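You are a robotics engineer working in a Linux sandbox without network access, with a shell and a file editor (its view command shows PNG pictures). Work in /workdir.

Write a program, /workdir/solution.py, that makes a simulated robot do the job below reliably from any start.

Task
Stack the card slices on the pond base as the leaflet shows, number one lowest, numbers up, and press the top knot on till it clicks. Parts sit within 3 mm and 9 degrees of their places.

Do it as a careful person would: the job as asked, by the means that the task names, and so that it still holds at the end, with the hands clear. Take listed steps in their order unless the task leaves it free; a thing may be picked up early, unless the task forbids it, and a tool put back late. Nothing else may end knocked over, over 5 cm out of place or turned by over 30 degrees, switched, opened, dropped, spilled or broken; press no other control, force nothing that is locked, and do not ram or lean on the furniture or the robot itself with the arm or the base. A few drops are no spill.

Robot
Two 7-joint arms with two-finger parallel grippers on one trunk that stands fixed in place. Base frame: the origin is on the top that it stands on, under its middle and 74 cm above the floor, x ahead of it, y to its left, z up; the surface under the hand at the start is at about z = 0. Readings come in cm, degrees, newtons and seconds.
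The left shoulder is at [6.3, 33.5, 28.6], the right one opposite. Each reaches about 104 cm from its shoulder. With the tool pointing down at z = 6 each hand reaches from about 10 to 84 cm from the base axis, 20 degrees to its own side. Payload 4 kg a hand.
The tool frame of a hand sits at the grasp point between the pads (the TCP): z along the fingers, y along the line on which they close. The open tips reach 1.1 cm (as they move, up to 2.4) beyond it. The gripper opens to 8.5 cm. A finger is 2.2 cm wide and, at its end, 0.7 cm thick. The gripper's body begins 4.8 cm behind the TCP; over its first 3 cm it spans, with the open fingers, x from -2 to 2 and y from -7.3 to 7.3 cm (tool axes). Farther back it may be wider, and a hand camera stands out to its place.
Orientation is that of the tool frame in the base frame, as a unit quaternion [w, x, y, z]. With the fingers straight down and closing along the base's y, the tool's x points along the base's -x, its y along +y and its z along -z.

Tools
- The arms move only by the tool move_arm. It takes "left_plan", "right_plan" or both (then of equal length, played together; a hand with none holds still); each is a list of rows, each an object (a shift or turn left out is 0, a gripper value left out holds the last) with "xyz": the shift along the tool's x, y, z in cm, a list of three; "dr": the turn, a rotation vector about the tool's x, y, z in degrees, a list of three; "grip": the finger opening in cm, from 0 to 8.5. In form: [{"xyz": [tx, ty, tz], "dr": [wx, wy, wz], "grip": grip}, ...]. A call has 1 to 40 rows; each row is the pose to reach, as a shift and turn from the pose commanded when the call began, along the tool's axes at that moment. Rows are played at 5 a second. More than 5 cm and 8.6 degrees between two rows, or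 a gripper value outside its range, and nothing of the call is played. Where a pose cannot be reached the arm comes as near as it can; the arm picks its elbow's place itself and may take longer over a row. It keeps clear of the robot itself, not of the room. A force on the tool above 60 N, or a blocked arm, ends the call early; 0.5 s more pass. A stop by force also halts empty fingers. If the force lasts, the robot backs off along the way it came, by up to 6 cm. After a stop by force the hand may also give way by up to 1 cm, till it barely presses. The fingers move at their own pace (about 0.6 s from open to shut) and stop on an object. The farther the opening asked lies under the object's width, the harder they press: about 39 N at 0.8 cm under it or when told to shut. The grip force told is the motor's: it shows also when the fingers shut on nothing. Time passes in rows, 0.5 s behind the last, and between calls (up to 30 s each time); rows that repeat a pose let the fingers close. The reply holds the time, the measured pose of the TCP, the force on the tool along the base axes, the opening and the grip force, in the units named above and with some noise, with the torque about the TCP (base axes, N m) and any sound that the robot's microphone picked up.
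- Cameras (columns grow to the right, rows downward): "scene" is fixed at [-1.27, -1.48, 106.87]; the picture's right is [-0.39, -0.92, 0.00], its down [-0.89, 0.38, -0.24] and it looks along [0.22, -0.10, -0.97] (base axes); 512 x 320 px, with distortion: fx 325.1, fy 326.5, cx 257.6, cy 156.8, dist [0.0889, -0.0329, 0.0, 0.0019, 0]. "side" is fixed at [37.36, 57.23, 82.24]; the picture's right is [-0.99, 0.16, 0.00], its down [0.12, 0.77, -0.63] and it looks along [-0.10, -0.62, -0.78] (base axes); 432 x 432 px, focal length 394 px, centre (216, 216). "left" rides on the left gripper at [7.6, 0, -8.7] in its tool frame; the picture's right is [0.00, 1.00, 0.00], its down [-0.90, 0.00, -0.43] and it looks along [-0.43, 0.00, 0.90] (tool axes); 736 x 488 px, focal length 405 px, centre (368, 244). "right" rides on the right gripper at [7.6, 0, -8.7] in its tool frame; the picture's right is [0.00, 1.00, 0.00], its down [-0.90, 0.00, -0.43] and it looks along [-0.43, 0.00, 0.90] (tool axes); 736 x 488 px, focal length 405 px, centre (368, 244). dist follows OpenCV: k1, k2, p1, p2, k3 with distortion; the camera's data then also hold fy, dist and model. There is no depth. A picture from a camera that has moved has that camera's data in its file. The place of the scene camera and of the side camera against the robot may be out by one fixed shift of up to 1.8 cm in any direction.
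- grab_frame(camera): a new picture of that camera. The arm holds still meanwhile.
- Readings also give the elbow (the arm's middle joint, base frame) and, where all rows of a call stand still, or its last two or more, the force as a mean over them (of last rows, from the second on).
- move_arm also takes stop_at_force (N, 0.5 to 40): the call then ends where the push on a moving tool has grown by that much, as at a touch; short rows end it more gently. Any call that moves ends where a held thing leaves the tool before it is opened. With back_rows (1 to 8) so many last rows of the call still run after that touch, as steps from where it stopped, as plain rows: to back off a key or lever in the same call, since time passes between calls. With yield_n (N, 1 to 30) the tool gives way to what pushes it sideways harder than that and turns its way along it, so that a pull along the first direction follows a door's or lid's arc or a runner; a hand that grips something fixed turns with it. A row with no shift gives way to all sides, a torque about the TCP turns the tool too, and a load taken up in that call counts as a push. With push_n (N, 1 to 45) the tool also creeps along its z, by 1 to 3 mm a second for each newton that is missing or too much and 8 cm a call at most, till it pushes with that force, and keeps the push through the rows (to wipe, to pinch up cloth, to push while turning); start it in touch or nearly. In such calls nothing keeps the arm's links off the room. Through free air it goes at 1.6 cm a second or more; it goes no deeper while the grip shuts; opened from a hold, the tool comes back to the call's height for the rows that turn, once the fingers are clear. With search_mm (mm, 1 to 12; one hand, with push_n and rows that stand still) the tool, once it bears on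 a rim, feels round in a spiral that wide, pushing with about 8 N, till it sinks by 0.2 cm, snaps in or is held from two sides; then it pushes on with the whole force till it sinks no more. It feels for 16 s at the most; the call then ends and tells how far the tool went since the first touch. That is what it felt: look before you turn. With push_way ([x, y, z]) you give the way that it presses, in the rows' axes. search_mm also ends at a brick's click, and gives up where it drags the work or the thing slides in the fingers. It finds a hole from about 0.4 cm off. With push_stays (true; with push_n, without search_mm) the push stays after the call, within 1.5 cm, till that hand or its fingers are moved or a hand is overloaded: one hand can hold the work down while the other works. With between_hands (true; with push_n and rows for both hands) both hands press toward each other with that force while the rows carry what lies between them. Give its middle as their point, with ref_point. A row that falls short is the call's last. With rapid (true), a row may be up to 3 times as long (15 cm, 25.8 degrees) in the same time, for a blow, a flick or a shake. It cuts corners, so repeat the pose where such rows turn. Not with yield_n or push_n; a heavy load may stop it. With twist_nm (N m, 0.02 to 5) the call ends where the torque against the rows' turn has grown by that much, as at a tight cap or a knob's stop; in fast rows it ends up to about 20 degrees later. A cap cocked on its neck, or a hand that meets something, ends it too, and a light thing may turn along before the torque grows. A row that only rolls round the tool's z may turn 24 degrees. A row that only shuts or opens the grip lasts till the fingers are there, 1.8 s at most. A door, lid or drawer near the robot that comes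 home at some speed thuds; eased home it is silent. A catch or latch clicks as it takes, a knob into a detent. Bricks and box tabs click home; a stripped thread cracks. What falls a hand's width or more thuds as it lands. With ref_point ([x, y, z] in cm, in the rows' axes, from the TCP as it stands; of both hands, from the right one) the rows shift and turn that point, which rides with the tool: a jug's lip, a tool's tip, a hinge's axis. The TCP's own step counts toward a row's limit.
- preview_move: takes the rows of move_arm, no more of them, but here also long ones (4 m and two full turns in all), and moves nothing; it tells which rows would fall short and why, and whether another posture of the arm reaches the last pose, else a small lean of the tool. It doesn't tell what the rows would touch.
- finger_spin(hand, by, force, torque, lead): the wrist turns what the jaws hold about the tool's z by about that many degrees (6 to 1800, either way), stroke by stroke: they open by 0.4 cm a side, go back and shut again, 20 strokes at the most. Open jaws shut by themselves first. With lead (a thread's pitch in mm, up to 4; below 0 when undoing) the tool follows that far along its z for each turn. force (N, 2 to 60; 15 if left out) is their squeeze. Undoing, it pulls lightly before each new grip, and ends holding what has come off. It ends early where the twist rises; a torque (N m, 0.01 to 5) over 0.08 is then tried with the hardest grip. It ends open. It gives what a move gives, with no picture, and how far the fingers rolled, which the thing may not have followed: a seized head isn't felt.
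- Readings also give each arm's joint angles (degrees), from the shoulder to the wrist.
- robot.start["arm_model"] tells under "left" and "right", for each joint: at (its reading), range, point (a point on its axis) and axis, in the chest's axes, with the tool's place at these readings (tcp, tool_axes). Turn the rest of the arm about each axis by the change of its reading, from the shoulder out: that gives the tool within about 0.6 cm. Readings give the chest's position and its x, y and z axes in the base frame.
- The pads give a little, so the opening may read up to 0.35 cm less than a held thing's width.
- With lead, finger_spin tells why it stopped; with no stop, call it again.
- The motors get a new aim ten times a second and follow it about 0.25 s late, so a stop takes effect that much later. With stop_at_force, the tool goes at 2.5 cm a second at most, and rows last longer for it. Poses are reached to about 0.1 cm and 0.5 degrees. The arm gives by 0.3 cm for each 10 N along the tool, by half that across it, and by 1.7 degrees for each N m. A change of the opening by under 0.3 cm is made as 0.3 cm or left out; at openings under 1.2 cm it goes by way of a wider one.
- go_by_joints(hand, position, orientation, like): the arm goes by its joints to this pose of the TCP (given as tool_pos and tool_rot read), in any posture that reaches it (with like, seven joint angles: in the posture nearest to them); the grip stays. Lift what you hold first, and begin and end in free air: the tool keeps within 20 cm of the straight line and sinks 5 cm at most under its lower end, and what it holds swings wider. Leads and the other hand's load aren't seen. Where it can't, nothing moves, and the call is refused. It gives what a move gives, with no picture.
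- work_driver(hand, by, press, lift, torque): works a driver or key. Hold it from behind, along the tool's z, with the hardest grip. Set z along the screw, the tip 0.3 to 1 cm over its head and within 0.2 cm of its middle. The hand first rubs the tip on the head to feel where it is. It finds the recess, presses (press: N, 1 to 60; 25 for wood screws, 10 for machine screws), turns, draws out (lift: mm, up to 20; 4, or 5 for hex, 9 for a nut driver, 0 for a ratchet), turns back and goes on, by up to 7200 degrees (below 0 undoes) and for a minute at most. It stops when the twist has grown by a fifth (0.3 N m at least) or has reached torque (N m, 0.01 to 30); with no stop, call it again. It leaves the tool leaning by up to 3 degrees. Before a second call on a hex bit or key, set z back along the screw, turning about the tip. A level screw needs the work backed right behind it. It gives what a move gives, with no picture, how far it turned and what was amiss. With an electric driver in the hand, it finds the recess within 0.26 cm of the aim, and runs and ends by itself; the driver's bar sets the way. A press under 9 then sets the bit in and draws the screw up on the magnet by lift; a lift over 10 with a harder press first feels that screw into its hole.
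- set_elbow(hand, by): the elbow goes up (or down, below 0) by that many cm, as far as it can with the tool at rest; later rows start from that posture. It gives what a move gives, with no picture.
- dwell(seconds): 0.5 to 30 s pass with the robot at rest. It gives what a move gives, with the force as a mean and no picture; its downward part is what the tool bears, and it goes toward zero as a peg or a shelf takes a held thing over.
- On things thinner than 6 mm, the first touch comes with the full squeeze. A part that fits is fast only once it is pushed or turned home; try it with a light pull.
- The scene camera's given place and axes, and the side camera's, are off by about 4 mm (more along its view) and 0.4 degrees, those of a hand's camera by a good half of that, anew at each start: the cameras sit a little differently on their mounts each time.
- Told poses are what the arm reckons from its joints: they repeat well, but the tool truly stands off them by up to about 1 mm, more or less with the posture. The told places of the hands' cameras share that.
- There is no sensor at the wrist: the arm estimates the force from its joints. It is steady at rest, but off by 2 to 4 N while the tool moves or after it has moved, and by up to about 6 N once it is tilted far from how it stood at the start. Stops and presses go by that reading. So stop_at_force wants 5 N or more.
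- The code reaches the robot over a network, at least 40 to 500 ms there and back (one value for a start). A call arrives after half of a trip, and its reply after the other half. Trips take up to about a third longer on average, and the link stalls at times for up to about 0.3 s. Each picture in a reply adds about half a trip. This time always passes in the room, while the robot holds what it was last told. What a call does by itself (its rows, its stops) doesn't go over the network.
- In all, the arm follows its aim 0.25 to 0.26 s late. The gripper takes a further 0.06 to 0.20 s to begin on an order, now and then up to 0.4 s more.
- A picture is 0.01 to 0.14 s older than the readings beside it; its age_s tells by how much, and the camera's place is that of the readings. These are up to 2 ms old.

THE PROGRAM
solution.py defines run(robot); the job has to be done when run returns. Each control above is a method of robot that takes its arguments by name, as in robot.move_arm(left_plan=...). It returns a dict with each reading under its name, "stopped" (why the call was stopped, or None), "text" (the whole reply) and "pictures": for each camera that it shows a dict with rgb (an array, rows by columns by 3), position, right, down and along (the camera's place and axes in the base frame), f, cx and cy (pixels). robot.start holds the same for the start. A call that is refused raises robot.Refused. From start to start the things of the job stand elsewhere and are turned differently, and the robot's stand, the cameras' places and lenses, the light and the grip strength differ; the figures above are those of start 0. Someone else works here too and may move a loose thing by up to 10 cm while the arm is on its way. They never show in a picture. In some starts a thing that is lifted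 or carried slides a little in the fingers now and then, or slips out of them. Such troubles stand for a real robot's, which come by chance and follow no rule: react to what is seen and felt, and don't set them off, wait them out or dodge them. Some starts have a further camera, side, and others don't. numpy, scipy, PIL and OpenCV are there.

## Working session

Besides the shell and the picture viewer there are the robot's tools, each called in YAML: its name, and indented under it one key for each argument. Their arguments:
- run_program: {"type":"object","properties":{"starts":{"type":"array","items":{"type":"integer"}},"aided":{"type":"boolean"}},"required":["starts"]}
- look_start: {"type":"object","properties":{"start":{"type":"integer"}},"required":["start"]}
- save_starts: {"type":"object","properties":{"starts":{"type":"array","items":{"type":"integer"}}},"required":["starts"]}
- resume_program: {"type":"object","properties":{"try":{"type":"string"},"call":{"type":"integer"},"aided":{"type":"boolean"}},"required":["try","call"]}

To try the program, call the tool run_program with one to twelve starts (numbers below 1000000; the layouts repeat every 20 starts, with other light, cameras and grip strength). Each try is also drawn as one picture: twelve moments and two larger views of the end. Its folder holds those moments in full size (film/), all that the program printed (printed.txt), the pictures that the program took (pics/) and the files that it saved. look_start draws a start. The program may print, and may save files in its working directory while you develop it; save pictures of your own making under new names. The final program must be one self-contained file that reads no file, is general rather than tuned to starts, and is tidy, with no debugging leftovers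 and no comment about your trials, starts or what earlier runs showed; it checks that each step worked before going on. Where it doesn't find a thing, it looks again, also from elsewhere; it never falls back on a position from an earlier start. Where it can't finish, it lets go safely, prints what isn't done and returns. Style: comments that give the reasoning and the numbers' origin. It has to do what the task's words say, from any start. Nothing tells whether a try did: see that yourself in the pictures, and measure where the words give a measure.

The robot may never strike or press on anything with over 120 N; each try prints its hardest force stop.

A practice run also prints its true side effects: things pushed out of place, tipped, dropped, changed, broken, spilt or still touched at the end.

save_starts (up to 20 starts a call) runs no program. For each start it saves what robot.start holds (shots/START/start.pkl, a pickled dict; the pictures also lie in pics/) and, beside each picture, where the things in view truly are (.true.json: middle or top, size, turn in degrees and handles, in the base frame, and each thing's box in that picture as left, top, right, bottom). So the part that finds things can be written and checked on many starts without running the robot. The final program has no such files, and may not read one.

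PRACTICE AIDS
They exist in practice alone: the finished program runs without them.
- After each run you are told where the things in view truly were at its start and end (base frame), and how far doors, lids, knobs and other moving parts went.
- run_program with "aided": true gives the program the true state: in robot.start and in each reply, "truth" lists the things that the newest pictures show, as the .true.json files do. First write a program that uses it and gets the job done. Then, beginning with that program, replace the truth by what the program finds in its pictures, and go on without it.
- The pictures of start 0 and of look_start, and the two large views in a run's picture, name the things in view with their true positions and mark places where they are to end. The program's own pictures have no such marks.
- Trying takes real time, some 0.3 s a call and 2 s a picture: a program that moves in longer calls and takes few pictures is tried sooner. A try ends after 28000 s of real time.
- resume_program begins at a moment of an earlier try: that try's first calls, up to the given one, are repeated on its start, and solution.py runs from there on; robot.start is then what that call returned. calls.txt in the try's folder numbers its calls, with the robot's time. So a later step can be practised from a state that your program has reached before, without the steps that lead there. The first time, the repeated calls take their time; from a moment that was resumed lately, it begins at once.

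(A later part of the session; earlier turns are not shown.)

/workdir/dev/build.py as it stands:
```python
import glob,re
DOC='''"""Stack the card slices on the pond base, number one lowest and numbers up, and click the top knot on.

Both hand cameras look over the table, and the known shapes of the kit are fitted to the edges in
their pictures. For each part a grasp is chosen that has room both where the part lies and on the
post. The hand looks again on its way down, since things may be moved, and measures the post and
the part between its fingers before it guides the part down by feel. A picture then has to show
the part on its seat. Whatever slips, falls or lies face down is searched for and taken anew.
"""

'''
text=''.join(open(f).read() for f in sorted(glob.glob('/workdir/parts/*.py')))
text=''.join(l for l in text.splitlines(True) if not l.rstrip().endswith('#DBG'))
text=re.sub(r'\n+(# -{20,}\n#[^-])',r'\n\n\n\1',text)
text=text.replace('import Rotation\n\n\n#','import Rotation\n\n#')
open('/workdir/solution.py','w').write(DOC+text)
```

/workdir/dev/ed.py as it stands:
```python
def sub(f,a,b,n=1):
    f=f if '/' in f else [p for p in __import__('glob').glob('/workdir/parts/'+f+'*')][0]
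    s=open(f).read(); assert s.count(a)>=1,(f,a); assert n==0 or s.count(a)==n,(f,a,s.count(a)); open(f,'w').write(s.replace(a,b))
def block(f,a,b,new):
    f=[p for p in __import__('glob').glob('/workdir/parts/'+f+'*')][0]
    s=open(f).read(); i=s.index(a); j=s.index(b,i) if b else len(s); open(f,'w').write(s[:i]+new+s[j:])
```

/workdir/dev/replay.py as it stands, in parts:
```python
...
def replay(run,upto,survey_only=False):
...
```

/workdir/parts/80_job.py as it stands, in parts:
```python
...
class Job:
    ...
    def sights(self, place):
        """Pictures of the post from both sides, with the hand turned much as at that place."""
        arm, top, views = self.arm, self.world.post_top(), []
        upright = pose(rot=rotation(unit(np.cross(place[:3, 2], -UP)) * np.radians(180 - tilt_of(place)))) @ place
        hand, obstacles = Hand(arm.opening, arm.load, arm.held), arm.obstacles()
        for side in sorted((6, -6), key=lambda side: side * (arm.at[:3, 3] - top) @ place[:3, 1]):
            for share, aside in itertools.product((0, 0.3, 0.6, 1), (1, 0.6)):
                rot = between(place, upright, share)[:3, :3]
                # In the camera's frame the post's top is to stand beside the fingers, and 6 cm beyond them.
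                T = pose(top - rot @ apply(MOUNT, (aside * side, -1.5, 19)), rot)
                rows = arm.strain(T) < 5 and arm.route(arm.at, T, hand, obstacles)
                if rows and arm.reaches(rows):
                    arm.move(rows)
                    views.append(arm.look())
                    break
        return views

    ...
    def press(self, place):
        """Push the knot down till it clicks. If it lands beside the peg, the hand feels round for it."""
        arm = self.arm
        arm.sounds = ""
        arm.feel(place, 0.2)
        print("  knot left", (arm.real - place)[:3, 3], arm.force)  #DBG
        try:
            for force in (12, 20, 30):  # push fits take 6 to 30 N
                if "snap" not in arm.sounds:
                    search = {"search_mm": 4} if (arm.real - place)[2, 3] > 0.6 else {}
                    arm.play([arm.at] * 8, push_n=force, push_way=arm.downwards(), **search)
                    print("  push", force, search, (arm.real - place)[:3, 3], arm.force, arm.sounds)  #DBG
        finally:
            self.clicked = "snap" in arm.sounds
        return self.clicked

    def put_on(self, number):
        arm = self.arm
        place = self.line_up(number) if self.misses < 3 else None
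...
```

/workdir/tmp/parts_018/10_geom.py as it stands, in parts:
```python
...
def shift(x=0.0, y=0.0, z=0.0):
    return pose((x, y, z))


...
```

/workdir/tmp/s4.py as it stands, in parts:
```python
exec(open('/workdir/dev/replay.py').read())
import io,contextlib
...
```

View /workdir/runs/019_start64/film.png

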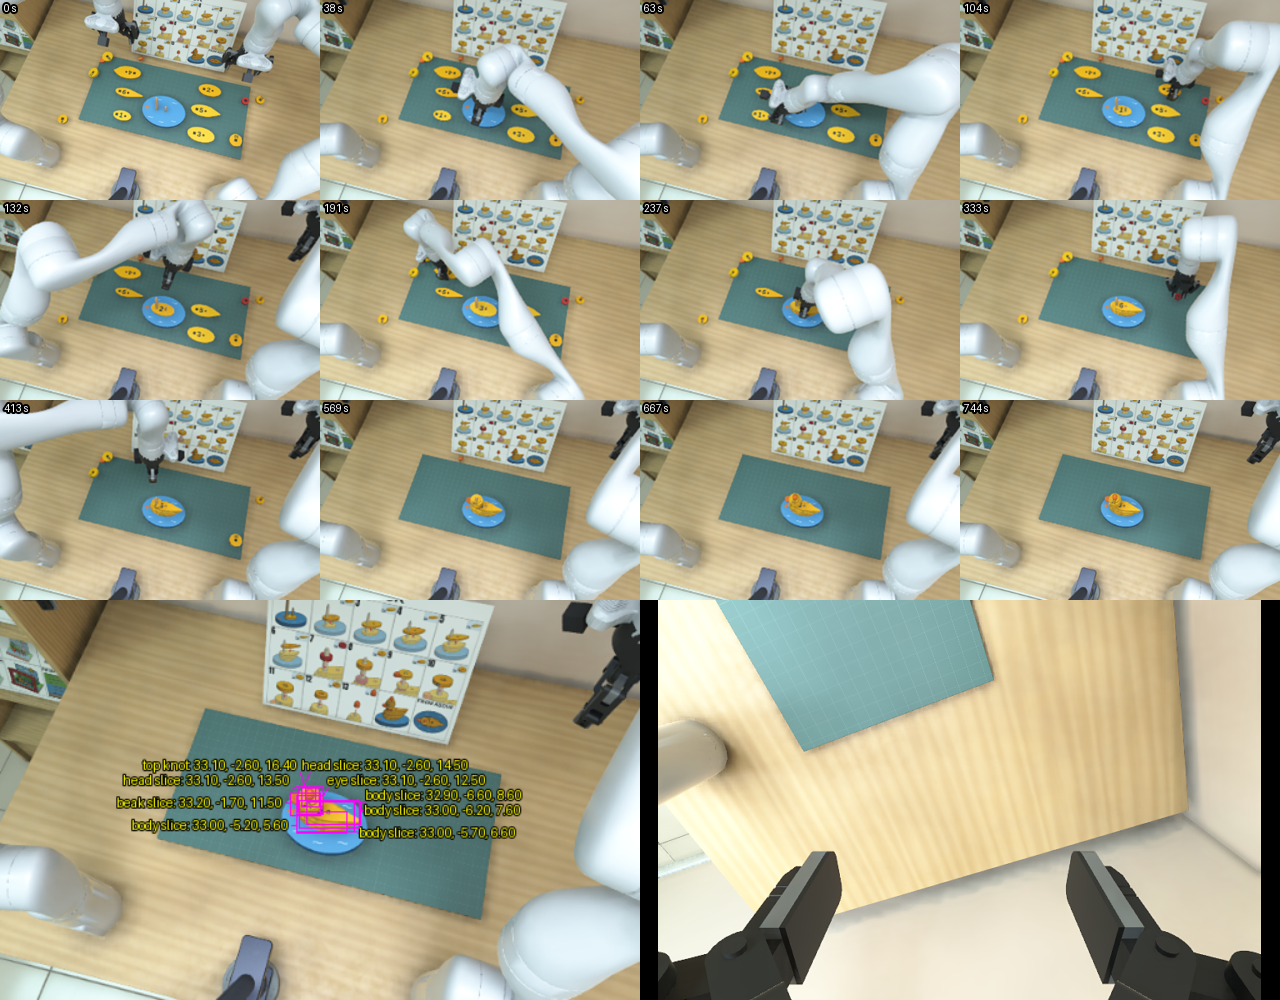

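```bash
cd /workdir; sed -n '15,50p' runs/019_start64/log.txt | cut -c1-190; echo ...; grep -n "base q" runs/019_start64/log.txt | cut -c1-120; tail -32 runs/019_start64/log.txt | cut -c1-190; cat tmp/sh.py
```

```text
[15 t=26] PLAN 1 right  at [27.48 12.47  0.93] cost 0.6 lean 10/10
  [21] base q 0.99 [1. 1.] moved [-0.01 -0.01  0.03] yaw -90.0 
  [23] refit merit 1.00 [27.4  12.07  0.93] tilt 0.9 
  [25] refit merit 0.99 [27.39 12.07  0.91] tilt 1.2 
  [27] refit merit 0.99 [27.41 12.07  0.94] tilt 0.4 
  grip 1 width 4.00 opening 3.96 28.0 [ 0.9 -1.1 -0.2]
    [29 move_arm] stopped in row 4 (right hand): the held thing left the tool; the commanded 
slice 1: it slipped out of the fingers; trying again
[33 t=53] PLAN 1 right  at [27.42 12.66  0.92] cost 1.8 lean 30/30
  [39] base q 0.99 [0.92 0.93] moved [-0.06 -0.   -0.03] yaw -89.9 
  [41] refit merit 1.00 [27.33 12.68  0.98] tilt 1.0 
  [43] refit merit 0.98 [27.36 12.69  0.96] tilt 1.7 
  [45] refit merit 0.99 [27.34 12.69  0.97] tilt 0.7 
  grip 1 width 4.00 opening 3.96 28.3 [ 1.6 -0.4  1.9]
  [48] held q 0.99 seen [0.87] shift [ 0.    0.03 -0.  ] turn [0.35 0.38 0.12] open 3.96 
  [50] held q 0.96 seen [0.88] shift [-0.01 -0.    0.02] turn [ 0.87 -0.34  0.55] open 3.96 
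  base check 1.00 [0.41] [-0.01 -0.01 -0.01]
  [51] above off [0.01 0.02 0.  ] 0.24 force [ 0.6 -0.5  2.2] q [ 10.  11. -16. 128. -44.  34. 101.]
    [52 move_arm] stopped in row 29 (right hand): the force on the tool changed by as much as
  thread left 0.13 [ 2.7 -1.1  3.5] off [-0.05  0.08  0.08]
  [55] on post [-0.05 -0.06 -0.01] 1.7 true 
[56 t=87] PLAN 2 right  at [ 47.05 -20.38   0.92] cost 0.6 lean 10/10
  [62] base q 0.94 [0.94 0.94] moved [0.02 0.   0.01] yaw -89.8 
  [64] refit merit 1.00 [ 46.9  -20.32   0.9 ] tilt 0.3 
  [66] refit merit 1.00 [ 46.9  -20.31   0.9 ] tilt 0.4 
  [68] refit merit 0.99 [ 46.89 -20.29   0.95] tilt 0.2 
  grip 2 width 5.20 opening 5.17 27.6 [ 1.5 -1.4  1.9]
  [71] held q 0.99 seen [0.89] shift [-0.    0.03 -0.02] turn [-0.19  0.17 -0.01] open 5.17 
  [73] held q 0.95 seen [0.89] shift [ 0.  0. -0.] turn [-0.02  0.01  0.01] open 5.17 
  base check 0.98 [0.4] [ 0.    0.   -0.01]
  [74] above off [0.08 0.02 0.08] 0.25 force [ 0.9 -1.3 -0.1] q [ 40.  14.   1. 114. -11.  47.  58.]
  thread left 0.03 [ 0.6 -0.1  2. ] off [0.01 0.02 0.01]
  [78] on post [-0.02  0.01 -0.02] 0.3 true 
[80 t=126] PLAN 3 left  at [ 27.36 -20.15   0.91] cost 0.6 lean 10/10
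  [87] base q 0.95 [1. 1.] moved [-0.02  0.2  -0.07] yaw -89.8 
  [89] refit merit 1.00 [ 27.42 -19.93   0.92] tilt 0.2 
...
16:  [21] base q 0.99 [1. 1.] moved [-0.01 -0.01  0.03] yaw -90.0 
24:  [39] base q 0.99 [0.92 0.93] moved [-0.06 -0.   -0.03] yaw -89.9 
37:  [62] base q 0.94 [0.94 0.94] moved [0.02 0.   0.01] yaw -89.8 
49:  [87] base q 0.95 [1. 1.] moved [-0.02  0.2  -0.07] yaw -89.8 
65:  [114] base q 0.92 [0.79 0.75] moved [ 0.05 -0.2   0.13] yaw -89.5 
77:  [139] base q 0.94 [0.74 0.77] moved [ 0.    0.02 -0.02] yaw -89.3 
89:  [163] base q 0.88 [0.76 0.72] moved [-0.04  0.33 -0.03] yaw -89.3 
101:  [187] base q 0.91 [0.74 0.75] moved [ 0.01 -0.32 -0.04] yaw -89.1 
110:  [207] base q 0.88 [0.82 0.81] moved [ 0.01 -0.01 -0.03] yaw -89.2 
118:  [225] base q 0.91 [0.69 0.7 ] moved [0.01 0.02 0.06] yaw -89.0 
130:  [249] base q 0.89 [0.64 0.66] moved [-0.07  0.25 -0.02] yaw -89.5 
142:  [272] base q 0.94 [0.87 0.85] moved [0.05 0.1  0.01] yaw -89.7 
154:  [296] base q 0.92 [0.78 0.76] moved [ 0.1  -0.3   0.06] yaw -90.0 
166:  [322] base q 0.91 [1. 1.] moved [-0.11  0.21 -0.1 ] yaw -90.1 
178:  [346] base q 0.89 [0.86 0.84] moved [ 0.12 -0.32  0.14] yaw -89.6 
205:  [394] base q 0.90 [0.38] moved [-0.19  0.14 -0.1 ] yaw -89.6 
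  [368] refit merit 0.98 [54.31 10.81  0.91] tilt 91.1 
  [370] refit merit 0.88 [54.33 10.83  0.88] tilt 90.8 
  grip 13 width 2.45 opening 2.40 27.4 [-0.6  1.2 -0.1]
  [373] held q 0.98 seen [0.67] shift [ 0.01  0.04 -0.12] turn [ 0.88 -1.78  0.54] open 2.40 
  lay down [37.79 10.23  1.86] tilt 90 lean 0
[382 t=597] PLAN 13 left  at [37.31 10.02  1.86] cost 2.1 lean 3/90
    [383 preview] row 27: joint 4 at its end (1 is at the shoulder); short by 0.1 cm and
    [384 preview] row 27: joint 4 at its end (1 is at the shoulder); short by 0.2 cm and
    [385 preview] row 27: joint 1, 7 at its end (1 is at the shoulder); short by 0.1 cm 
    [386 preview] row 27: joint 1, 7 at its end (1 is at the shoulder); short by 0.1 cm 
    [387 preview] row 27: joint 6, 7 at its end (1 is at the shoulder); short by 0.1 cm 
    [388 preview] row 27: joint 6, 7 at its end (1 is at the shoulder); short by 0.1 cm 
    [389 preview] row 27: joint 6, 7 at its end (1 is at the shoulder); short by 0.2 cm 
    [390 preview] row 27: joint 6, 7 at its end (1 is at the shoulder); short by 0.1 cm 
  [394] base q 0.90 [0.38] moved [-0.19  0.14 -0.1 ] yaw -89.6 
  [396] refit merit 0.99 [37.19 10.02  1.9 ] tilt 94.2 
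  [398] refit merit 0.95 [37.19 10.04  2.06] tilt 97.1 
  [400] refit merit 0.94 [37.18 10.01  2.04] tilt 97.5 
  grip 13 width 1.76 opening 1.77 28.1 [ 0.3  0.  -0.6]
  [403] held q 1.00 seen [0.49] shift [-0.07 -0.06 -0.08] turn [ 0.03 -0.24 -0.06] open 1.77 
  [405] held q 0.84 seen [0.49] shift [-0.02  0.    0.03] turn [ 0.01 -0.43  0.19] open 1.77 
  base check 0.76 [0.46] [ 0.08  0.1  -0.04]
  [406] above off [0.01 0.03 0.03] 0.10 force [ 1.1 -1.   2.8] q [  1.  60.  -8. 121. -80.  82.  -1.]
    [407 move_arm] stopped in row 8 (left hand): the force on the tool changed by as much as w
  knot left [0.04 0.06 0.92] [ 1.2 -0.9  2.1]
    [408 move_arm] heard: snap | stopped in row 8 (left hand): it sank and bears again, or is held from two 
  push 12 {'search_mm': 4} [0.22 0.67 0.03] [-0.7 -1.7  3.8] snap
  [411] not on post
  [420] not on post
Stopped, since the top knot was not found. Not put on: the top knot.
TRUE 
END calls 460 t 743.5 cpu 67.128578894
exec(open('/workdir/dev/load.py').read())
# sh.py RUN out cols calls... : montage of pictures by call number
sh=shots_of(sys.argv[1]); ims=[]
for c in sys.argv[4:]:
    im=sh[int(c)][1]['rgb'][...,::-1].copy(); cv2.putText(im,c,(5,20),0,.7,(255,0,255),2); ims.append(cv2.resize(im,None,fx=.7,fy=.7,interpolation=cv2.INTER_AREA))
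cols=int(sys.argv[3])
while len(ims)%cols: ims.append(0*ims[0])
cv2.imwrite(sys.argv[2],np.vstack([np.hstack(ims[i:i+cols]) for i in range(0,len(ims),cols)]))
```

```bash
cd /workdir; for s in 55 63 66 70 73; do echo "== $s"; grep -B11 -A9 "caught on the post" runs/019_start$s/log.txt | grep -v preview | cut -c1-150; done
```

```text
== 55
[125 t=169] PLAN 5 left  at [26.51 -5.98  0.94] cost 0.6 lean 10/10
  [127] refit merit 0.99 [26.47 -6.02  1.02] tilt 0.5 
  [129] refit merit 0.97 [26.49 -5.97  0.93] tilt 0.1 
  [131] refit merit 0.95 [26.48 -5.98  0.95] tilt 0.2 
  grip 5 width 4.80 opening 4.80 21.8 [0.3 1.4 1. ]
  [134] held q 0.93 seen [0.9] shift [-0.01  0.03 -0.  ] turn [-0.04  0.07 -0.08] open 4.80 
  [136] held q 0.91 seen [0.9] shift [-0.01  0.    0.01] turn [ 0.05 -0.02 -0.01] open 4.80 
  base check 0.91 [0.48] [-0.   -0.04  0.03]
  [137] above off [-0.04 -0.03 -0.03] 0.23 force [0.  0.3 0.9] q [ 44.  17. -12. 111.  10.  62.  29.]
    [138 move_arm] stopped in row 10 (left hand): the force on the tool changed by as much as 
  thread left 6.30 [-0.5  0.4 -0.2] off [-0.04  0.06  6.3 ]
slice 5: it caught on the post; trying again
  [145] base q 0.89 [0.71 0.7 ] moved [-0.02 -0.    0.01] yaw -89.7 
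  [147] held q 0.34 seen [0.99] shift [-0.48  0.    1.17] turn [-0.27  1.9  -0.35] open 4.80 
slice 5: it is not made out between the fingers; trying again
  lay down [38.99 23.7   1.01] tilt 0 lean 10
[156 t=205] PLAN 5 left  at [39.14 24.08  0.92] cost 0.6 lean 10/10
  [162] base q 0.89 [0.79 0.8 ] moved [-0.01  0.03 -0.03] yaw -89.8 
  [164] refit merit 0.99 [39.12 24.11  0.95] tilt 0.2 
  [166] refit merit 0.99 [39.14 24.12  0.94] tilt 0.2 
  [168] refit merit 0.95 [39.13 24.07  0.95] tilt 0.2 
== 63
  [36] base q 0.96 [1. 1.] moved [-0.2  -0.04  0.03] yaw -90.0 
  [39] refit merit 1.00 [26.57 22.35  1.04] tilt 0.2 
  [41] refit merit 0.80 [26.49 22.32  1.2 ] tilt 3.5 
  [43] refit merit 0.98 [26.54 22.31  1.11] tilt 1.0 
  grip 1 width 4.00 opening 3.96 36.6 [ 0.7 -0.3  0.6]
  [46] held q 0.98 seen [0.88] shift [-0.04 -0.03  0.05] turn [-0.16 -0.39 -0.17] open 3.96 
  [48] held q 0.98 seen [0.88] shift [-0.02  0.    0.03] turn [-0.29 -0.25 -0.09] open 3.96 
  base check 1.00 [0.55] [ 0.   -0.01  0.03]
  [49] above off [ 0.02 -0.01 -0.09] 0.44 force [-0.1  0.8  0.2] q [ 41.  28. -15.  94.  -2.  51.  36.]
    [50 move_arm] stopped in row 6 (right hand): the force on the tool changed by as much as 
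  thread left 11.81 [-1.1  0.4 -0.6] off [ 0.01 -0.04 11.81]
slice 1: it caught on the post; trying again
  [57] base q 0.94 [0.74 0.74] moved [-0.02 -0.01 -0.05] yaw -90.2 
  [59] held q 0.97 seen [0.88] shift [ 0. -0. -0.] turn [0.07 0.23 0.01] open 3.96 
  base check 1.00 [0.54] [-0.07  0.01  0.06]
  [60] above off [-0.01  0.   -0.1 ] 0.37 force [-0.3  0.8 -0.5] q [ 41.  29. -16.  93.  -1.  52.  35.]
  thread left 0.04 [-1.1  0.1  0.8] off [ 0.01 -0.02  0.03]
  [64] on post [-0.02 -0.02  0.11] 0.2 true 
[65 t=81] PLAN 2 right  at [46.83 -5.1   0.94] cost 0.6 lean 10/10
  [71] base q 0.90 [0.94 0.95] moved [-0.    0.03  0.03] yaw -90.1 
  [73] refit merit 1.00 [46.74 -5.12  1.07] tilt 0.6 
== 66
  [317] base q 0.94 [1. 1.] moved [-0.01  0.2   0.16] yaw -89.8 
  [319] refit merit 1.00 [ 39.6  -18.96   1.08] tilt 1.2 
  [321] refit merit 0.96 [ 39.6  -18.89   1.24] tilt 1.0 
  [323] refit merit 0.98 [ 39.63 -18.89   1.17] tilt 0.7 
  grip 12 width 3.30 opening 3.28 35.7 [-0.1  1.2  2.2]
  [326] held q 0.98 seen [0.84] shift [-0.08 -0.1   0.  ] turn [ 3.05 -1.29 -0.27] open 3.28 
  [328] held q 0.92 seen [0.84] shift [-0.01 -0.    0.01] turn [-0.03 -0.04 -0.11] open 3.28 
  base check 0.96 [0.82] [ 0.08 -0.02  0.05]
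  [329] above off [ 0.03  0.03 -0.05] 0.28 force [-0.8  0.7  1.5] q [ 99.  38.  50.  87. -27.  73. -76.]
    [330 move_arm] stopped in row 6 (right hand): the force on the tool changed by as much as 
  thread left 0.90 [-0.2 -0.5  0.4] off [0.12 0.01 0.89]
slice 12: it caught on the post; trying again
  [337] base q 0.73 [1. 1.] moved [ 0.02 -0.04 -0.13] yaw -89.9 
  [339] held q 0.93 seen [0.84] shift [-0.01  0.    0.01] turn [-0.09 -0.08 -0.06] open 3.28 
  base check 0.94 [0.81] [-0.   -0.04  0.14]
  [340] above off [ 0.03  0.03 -0.01] 0.35 force [0.1 0.1 1.3] q [ 99.  37.  50.  87. -27.  72. -76.]
  thread left 0.07 [-1.3  1.2  4. ] off [0.01 0.02 0.07]
  [344] on post [-0.05  0.04  0.14] 1.1 true 
[346 t=436] PLAN 13 right  at [41.35 -5.6   1.78] cost 2.1 lean 4/90
== 70
  [67] base q 0.94 [0.98 0.98] moved [0.03 0.02 0.09] yaw -89.9 
  [69] refit merit 1.00 [42.26 -4.06  1.05] tilt 0.3 
  [71] refit merit 0.98 [42.22 -4.06  1.12] tilt 0.9 
  [73] refit merit 0.99 [42.19 -4.09  1.05] tilt 0.5 
  grip 2 width 5.20 opening 5.15 24.6 [ 0.7 -0.2  1.6]
  [76] held q 0.99 seen [0.89] shift [-0.01  0.01 -0.  ] turn [ 0.55 -0.4  -0.07] open 5.15 
  [78] held q 0.96 seen [0.89] shift [-0.    0.    0.01] turn [-0.24 -0.   -0.04] open 5.15 
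  base check 1.00 [0.34] [-0.01 -0.01 -0.01]
  [79] above off [0.04 0.07 0.02] 0.19 force [0.5 0.7 0.2] q [ 20.  18. -38. 114.   6.  43.  30.]
    [80 move_arm] stopped in row 6 (right hand): the force on the tool changed by as much as 
  thread left 10.85 [-0.8 -1.4  0.8] off [-0.   -0.   10.85]
slice 2: it caught on the post; trying again
  [87] base q 0.92 [0.67 0.66] moved [-0.01  0.01 -0.01] yaw -89.8 
  [89] held q 0.95 seen [0.89] shift [ 0. -0. -0.] turn [-0.05  0.01 -0.04] open 5.15 
  base check 1.00 [0.34] [-0.   -0.04  0.03]
  [90] above off [-0.    0.   -0.03] 0.16 force [1.1 0.5 1. ] q [ 20.  18. -38. 114.   6.  43.  31.]
  thread left 0.05 [-0.1 -0.3  0.5] off [-0.   -0.05  0.02]
  [94] on post [ 0.02 -0.01  0.02] 0.1 true 
[96 t=164] PLAN 3 left  at [ 22.54 -15.04   0.95] cost 3.4 lean 10/10
  [102] base q 0.95 [0.84 0.81] moved [-0.11  0.29 -0.11] yaw -89.7 
  [104] refit merit 1.00 [ 22.41 -14.7    0.92] tilt 0.5 
== 73
  [167] base q 0.64 [0.65 0.66] moved [0.1  0.22 0.06] yaw -88.7 
  [170] refit merit 0.91 [ 40.44 -24.02   0.84] tilt 35.2 
  [172] refit merit 0.82 [ 40.38 -24.02   1.09] tilt 35.9 
  [174] refit merit 0.95 [ 40.37 -24.01   1.08] tilt 35.1 
  grip 7 width 3.00 opening 2.92 32.9 [-0.1  0.6  0.5]
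  [177] held q 0.92 seen [0.84] shift [-0.08  0.02  0.05] turn [-0.5  -0.53 -0.86] open 2.92 
  [180] held q 0.96 seen [0.84] shift [-0.03 -0.    0.04] turn [-0.28 -0.35  0.17] open 2.92 
  base check 0.88 [0.6] [ 0.06 -0.14  0.05]
  [181] above off [ 0.04 -0.04  0.01] 0.25 force [-1.2  1.2 -0.1] q [  77.   21.   21.  107.  -29.   43. -117.]
    [182 move_arm] stopped in row 6 (right hand): the force on the tool changed by as much as 
  thread left 6.13 [0.8 1.3 0.7] off [0.01 0.07 6.13]
slice 7: it caught on the post; trying again
  [189] base q 0.73 [0.66 0.67] moved [ 0.05 -0.03 -0.04] yaw -88.8 
  [191] held q 0.91 seen [0.84] shift [ 0.01 -0.   -0.01] turn [0.26 1.93 0.07] open 2.92 
  base check 0.88 [0.61] [ 0.05 -0.14  0.06]
  [192] above off [ 0.07 -0.06 -0.  ] 0.28 force [-0.5  0.7  0.5] q [  73.   20.   17.  109.  -31.   41. -114.]
  thread left 0.08 [-1.3  0.5  1.2] off [-0.   -0.05  0.07]
  [196] on post [-0.03  0.05  0.12] 0.5 true 
[198 t=306] PLAN 8 left  at [17.2  37.12  0.91] cost 1.8 lean 30/30
  [204] base q 0.90 [0.73 0.72] moved [-0.22 -0.28 -0.01] yaw -89.9 
  [206] refit merit 1.00 [17.31 37.01  0.91] tilt 0.2 
```

```bash
cd /workdir; for d in runs/019_* runs/016_* runs/012_* runs/010_*; do [ -f $d/log.txt ] || continue; awk -v d=${d##*/} '/base q/{b=$0} /base check/{c=$0} /knot left/{k=$0} /  push 12/{gsub(/ +/," ",b);gsub(/ +/," ",c);gsub(/ +/," ",k);p=$0;gsub(/ +/," ",p); sub(/.*base q/,"",b); sub(/yaw.*/,"",b); sub(/base check/,"|",c); sub(/\] \[.*/,"]",k); sub(/ push 12/,"",p); sub(/\] \[.*/,"]",p); print d,b,c,"|",p}' $d/log.txt; done | cut -c1-170
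```

```text
019_start52  0.74 [0.38 0.38] moved [-0.03 -0.17 0.03]   | 0.55 [0.44] [0.03 0.01 0.03] |  {} [-0. -0.12 0.21]
019_start55  0.79 [0.36 0.37] moved [-0.29 -0.13 0.03]   | 0.76 [0.45] [-0. -0.02 0.03] |  {} [-0.06 -0.1 0.15]
019_start60  0.85 [0.4 0.42] moved [-0.1 -0.14 -0.19]   | 0.84 [0.49] [-0. -0.07 0.04] |  {'search_mm': 4} [-0. -0.05 0.08]
019_start61  0.87 [0.39 0.39] moved [ 0.22 0.23 -0.14]   | 0.67 [0.44] [-0.01 0.04 0.02] |  {} [-0.05 -0.09 -0.1 ]
019_start62  0.76 [0.39 0.38] moved [-0.03 0.02 -0.07]   | 0.58 [0.55] [ 0.03 -0.02 0. ] |  {} [-0.06 0.05 -0.03]
019_start63  0.76 [0.41 0.41] moved [ 0.11 -0.03 -0.13]   | 0.61 [0.48] [0.03 0.11 0.02] |  {} [ 0.03 -0. 0.17]
019_start64  0.90 [0.38] moved [-0.19 0.14 -0.1 ]   | 0.76 [0.46] [ 0.08 0.1 -0.04] |  {'search_mm': 4} [0.22 0.67 0.03]
019_start66  0.89 [0.43 0.38] moved [ 0.07 -0.04 0.12]   | 0.86 [0.47] [ 0.03 -0.03 -0.06] |  {} [0.03 0.05 0.14]
019_start67  0.84 [0.39 0.4 ] moved [-0.12 0.07 -0.15]   | 0.70 [0.46] [0.04 0.05 0.01] |  {} [-0.02 0.01 0.15]
019_start70  0.89 [0.37 0.38] moved [-0.16 0.11 -0.07]   | 0.77 [0.45] [ 0.02 0.08 -0.03] |  {} [-0.05 -0.04 0.05]
019_start73  0.73 [1. 0.41] moved [0.17 0.21 0.11]   | 0.74 [0.49] [-0.02 -0.08 -0.03] |  {} [ 0.09 -0.06 0.08]
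019_start75  0.82 [0.38 0.38] moved [-0.13 -0.05 -0.17]   | 0.78 [0.45] [-0.02 -0.05 0.04] |  {} [-0.11 -0.13 0.18]
016_start48  0.88 [0.37 0.38] moved [-0.1 -0.04 -0.2 ]   | 0.88 [0.51] [0.02 0.01 0.07] |  {'search_mm': 4} [-0.08 0.15 0.22]
016_start49  0.80 [0.42 0.41] moved [ 0.05 0.14 -0.11]   | 0.72 [0.49] [-0.06 0.02 -0.02] |  {} [-0.05 -0.03 0.09]
016_start50  0.87 [0.39 0.4 ] moved [-0.01 0.15 -0.01]   | 0.69 [0.45] [ 0.05 0. -0.02] |  {} [-0.01 -0.09 0.25]
016_start51  0.87 [0.39 0.39] moved [ 0.14 -0.1 -0.12]   | 0.82 [0.44] [-0.01 0.03 0.01] |  {} [-0.01 -0.08 0.14]
016_start53  0.77 [0.41 0.48] moved [ 0.2 0.02 -0.13]   | 0.81 [0.5] [-0.03 0.01 -0.01] |  {} [-0.1 -0.01 0.09]
016_start54  0.86 [0.39 0.4 ] moved [-0.15 0.26 -0.06]   | 0.80 [0.45] [ 0.02 -0.02 0.01] |  {} [ 0.01 -0.08 0.17]
016_start56  0.79 [0.41 0.4 ] moved [ 0.26 0.04 -0.02]   | 0.72 [0.49] [0.01 0.04 0.03] |  {} [-0.05 -0.09 0.11]
016_start57  0.90 [0.38 0.38] moved [-0.25 -0.12 -0.07]   | 0.86 [0.47] [0.04 0.01 0.01] |  {'search_mm': 4} [ 0.1 -0.07 0.15]
016_start58  0.83 [0.38 0.37] moved [-0.05 -0.07 0.03]   | 0.70 [0.52] [ 0.03 0.01 -0.01] |  {} [-0.01 0.08 0.12]
016_start59  0.88 [0.39 0.39] moved [ 0.13 0.16 -0.03]   | 0.63 [0.45] [ 0. 0.01 -0.02] |  {} [-0.06 -0.05 0.16]
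012_start1  0.87 [0.41 0.39] moved [-0.03 -0.01 0.02]   | 0.77 [0.48] [-0.02 -0.01 0.02] |  {} [ 0.04 -0.04 0.1 ]
012_start2  0.84 [0.37 0.37] moved [ 0. 0.02 -0.02]   | 0.68 [0.54] [0.01 0.01 0.02] |  {} [-0.07 0.12 0.15]
012_start8  0.92 [0.38 0.38] moved [ 0.03 0.17 -0.14]   | 0.82 [0.46] [0.01 0.01 0.03] |  {} [-0.05 -0.13 0.15]
010_start10  0.93 [0.39 0.4 ] moved [-0.14 0.19 -0.26]   | 0.80 [0.45] [0.03 0.04 0.02] |  {} [-0.05 0.01 0.13]
010_start21  0.90 [0.4 0.39] moved [-0.02 -0.04 -0.02]   | 0.83 [0.49] [0. 0.03 0.02] |  {} [-0.05 0.02 0.1 ]
010_start24  0.83 [0.57 0.39] moved [ 0. 0.04 -0.05]   | 0.77 [0.46] [-0.01 -0.03 0.02] |  {} [-0.03 0.04 0.24]
010_start28  0.79 [0.37 0.37] moved [ 0. 0.07 -0.09]   | 0.68 [0.47] [0.01 0.01 0.05] |  {} [-0.09 0.13 0.19]
010_start31  0.80 [0.41 0.42] moved [-0.02 -0.13 0.09]   | 0.78 [0.5] [ 0.04 -0.03 -0.03] |  {'search_mm': 4} [0.09 0.13 0.06]
010_start32  0.85 [0.41 0.41] moved [-0. 0. 0.01]   | 0.82 [0.5] [0.05 0.04 0.01] |  {} [ 0. -0.05 0.2 ]
```

```bash
cd /workdir; cat > tmp/e.py <<'EOF'
exec(open('/workdir/dev/ed.py').read())
sub('80','''            for share, aside in itertools.product((0, 0.3, 0.6, 1), (1, 0.6)):
''','''            for share, aside in [*itertools.product((0, 0.3, 0.6, 1), (1, 0.6)), (0, 0.1)]:
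''')
sub('80','''        finally:
            self.clicked = "snap" in arm.sounds
        return self.clicked
''','''        finally:
            self.clicked = "snap" in arm.sounds
        if self.clicked:  # the base stands loose, and may have followed the hand as it felt round
            self.world.base = shift(*(arm.real - place)[:2, 3]) @ self.world.base
        return self.clicked
''')
EOF
python3 tmp/e.py; cat > tmp/k2.py <<'EOF'
exec(open('/workdir/dev/replay.py').read())
import io,contextlib
buf=io.StringIO()
with contextlib.redirect_stdout(buf): job,r=replay('019_start64',460)
print(buf.getvalue()[-600:], job.world.stack)
EOF
sed -i 's/, (0, 0.1)\]:/]:/' parts/80_job.py; time python3 tmp/k2.py; sed -i 's/(1, 0.6))\]:/(1, 0.6)), (0, 0.1)]:/' parts/80_job.py; grep -n "share, aside" parts/80_job.py
```

```text
se check 0.95 [0.74] [-0.004 -0.002 -0.001]
  thread left 0.02 [-0.5  0.7  0. ] off [ 0.006 -0.011 -0.016]
  grip 12 width 3.30 opening 3.28 27.7 [0.2 0.2 0.9]
  base check 0.96 [0.695] [-0.033  0.021 -0.087]
  thread left 0.06 [-2.4 -0.6  1. ] off [-0.03   0.029 -0.045]
  grip 13 width 2.45 opening 2.40 27.4 [-0.6  1.2 -0.1]
  lay down [37.787 10.231  1.861] tilt 90 lean 0
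  grip 13 width 1.76 opening 1.77 28.1 [ 0.3  0.  -0.6]
  base check 0.76 [0.456] [ 0.08   0.099 -0.036]
  knot left [0.041 0.056 0.922] [ 1.2 -0.9  2.1]
  push 12 {'search_mm': 4} [0.221 0.666 0.032] [-0.7 -1.7  3.8] snap
 13
180:            for share, aside in [*itertools.product((0, 0.3, 0.6, 1), (1, 0.6)), (0, 0.1)]:
real	0m43.029s
user	0m42.712s
sys	0m0.876s
```

```bash
cd /workdir; python3 dev/build.py; python3 dev/lint.py; awk 'length>120' solution.py; python3 -c "import solution"; grep -n "print(" solution.py; cp solution.py tmp/final_020.py; rm -rf tmp/parts_020; cp -r parts tmp/parts_020; df -h . | tail -1
```

```text
unused local likely_places score
2050:                print(f"{name_of(number)}: {setback}; trying again")
2078:        print("Done: all twelve slices are stacked and the top knot has clicked.")
2080:        print(f"Stopped, since {trouble}. Not put on: {', '.join(map(name_of, PARTS[job.world.stack:]))}.")
/dev/vda        252G   15G   67G  19% /
```

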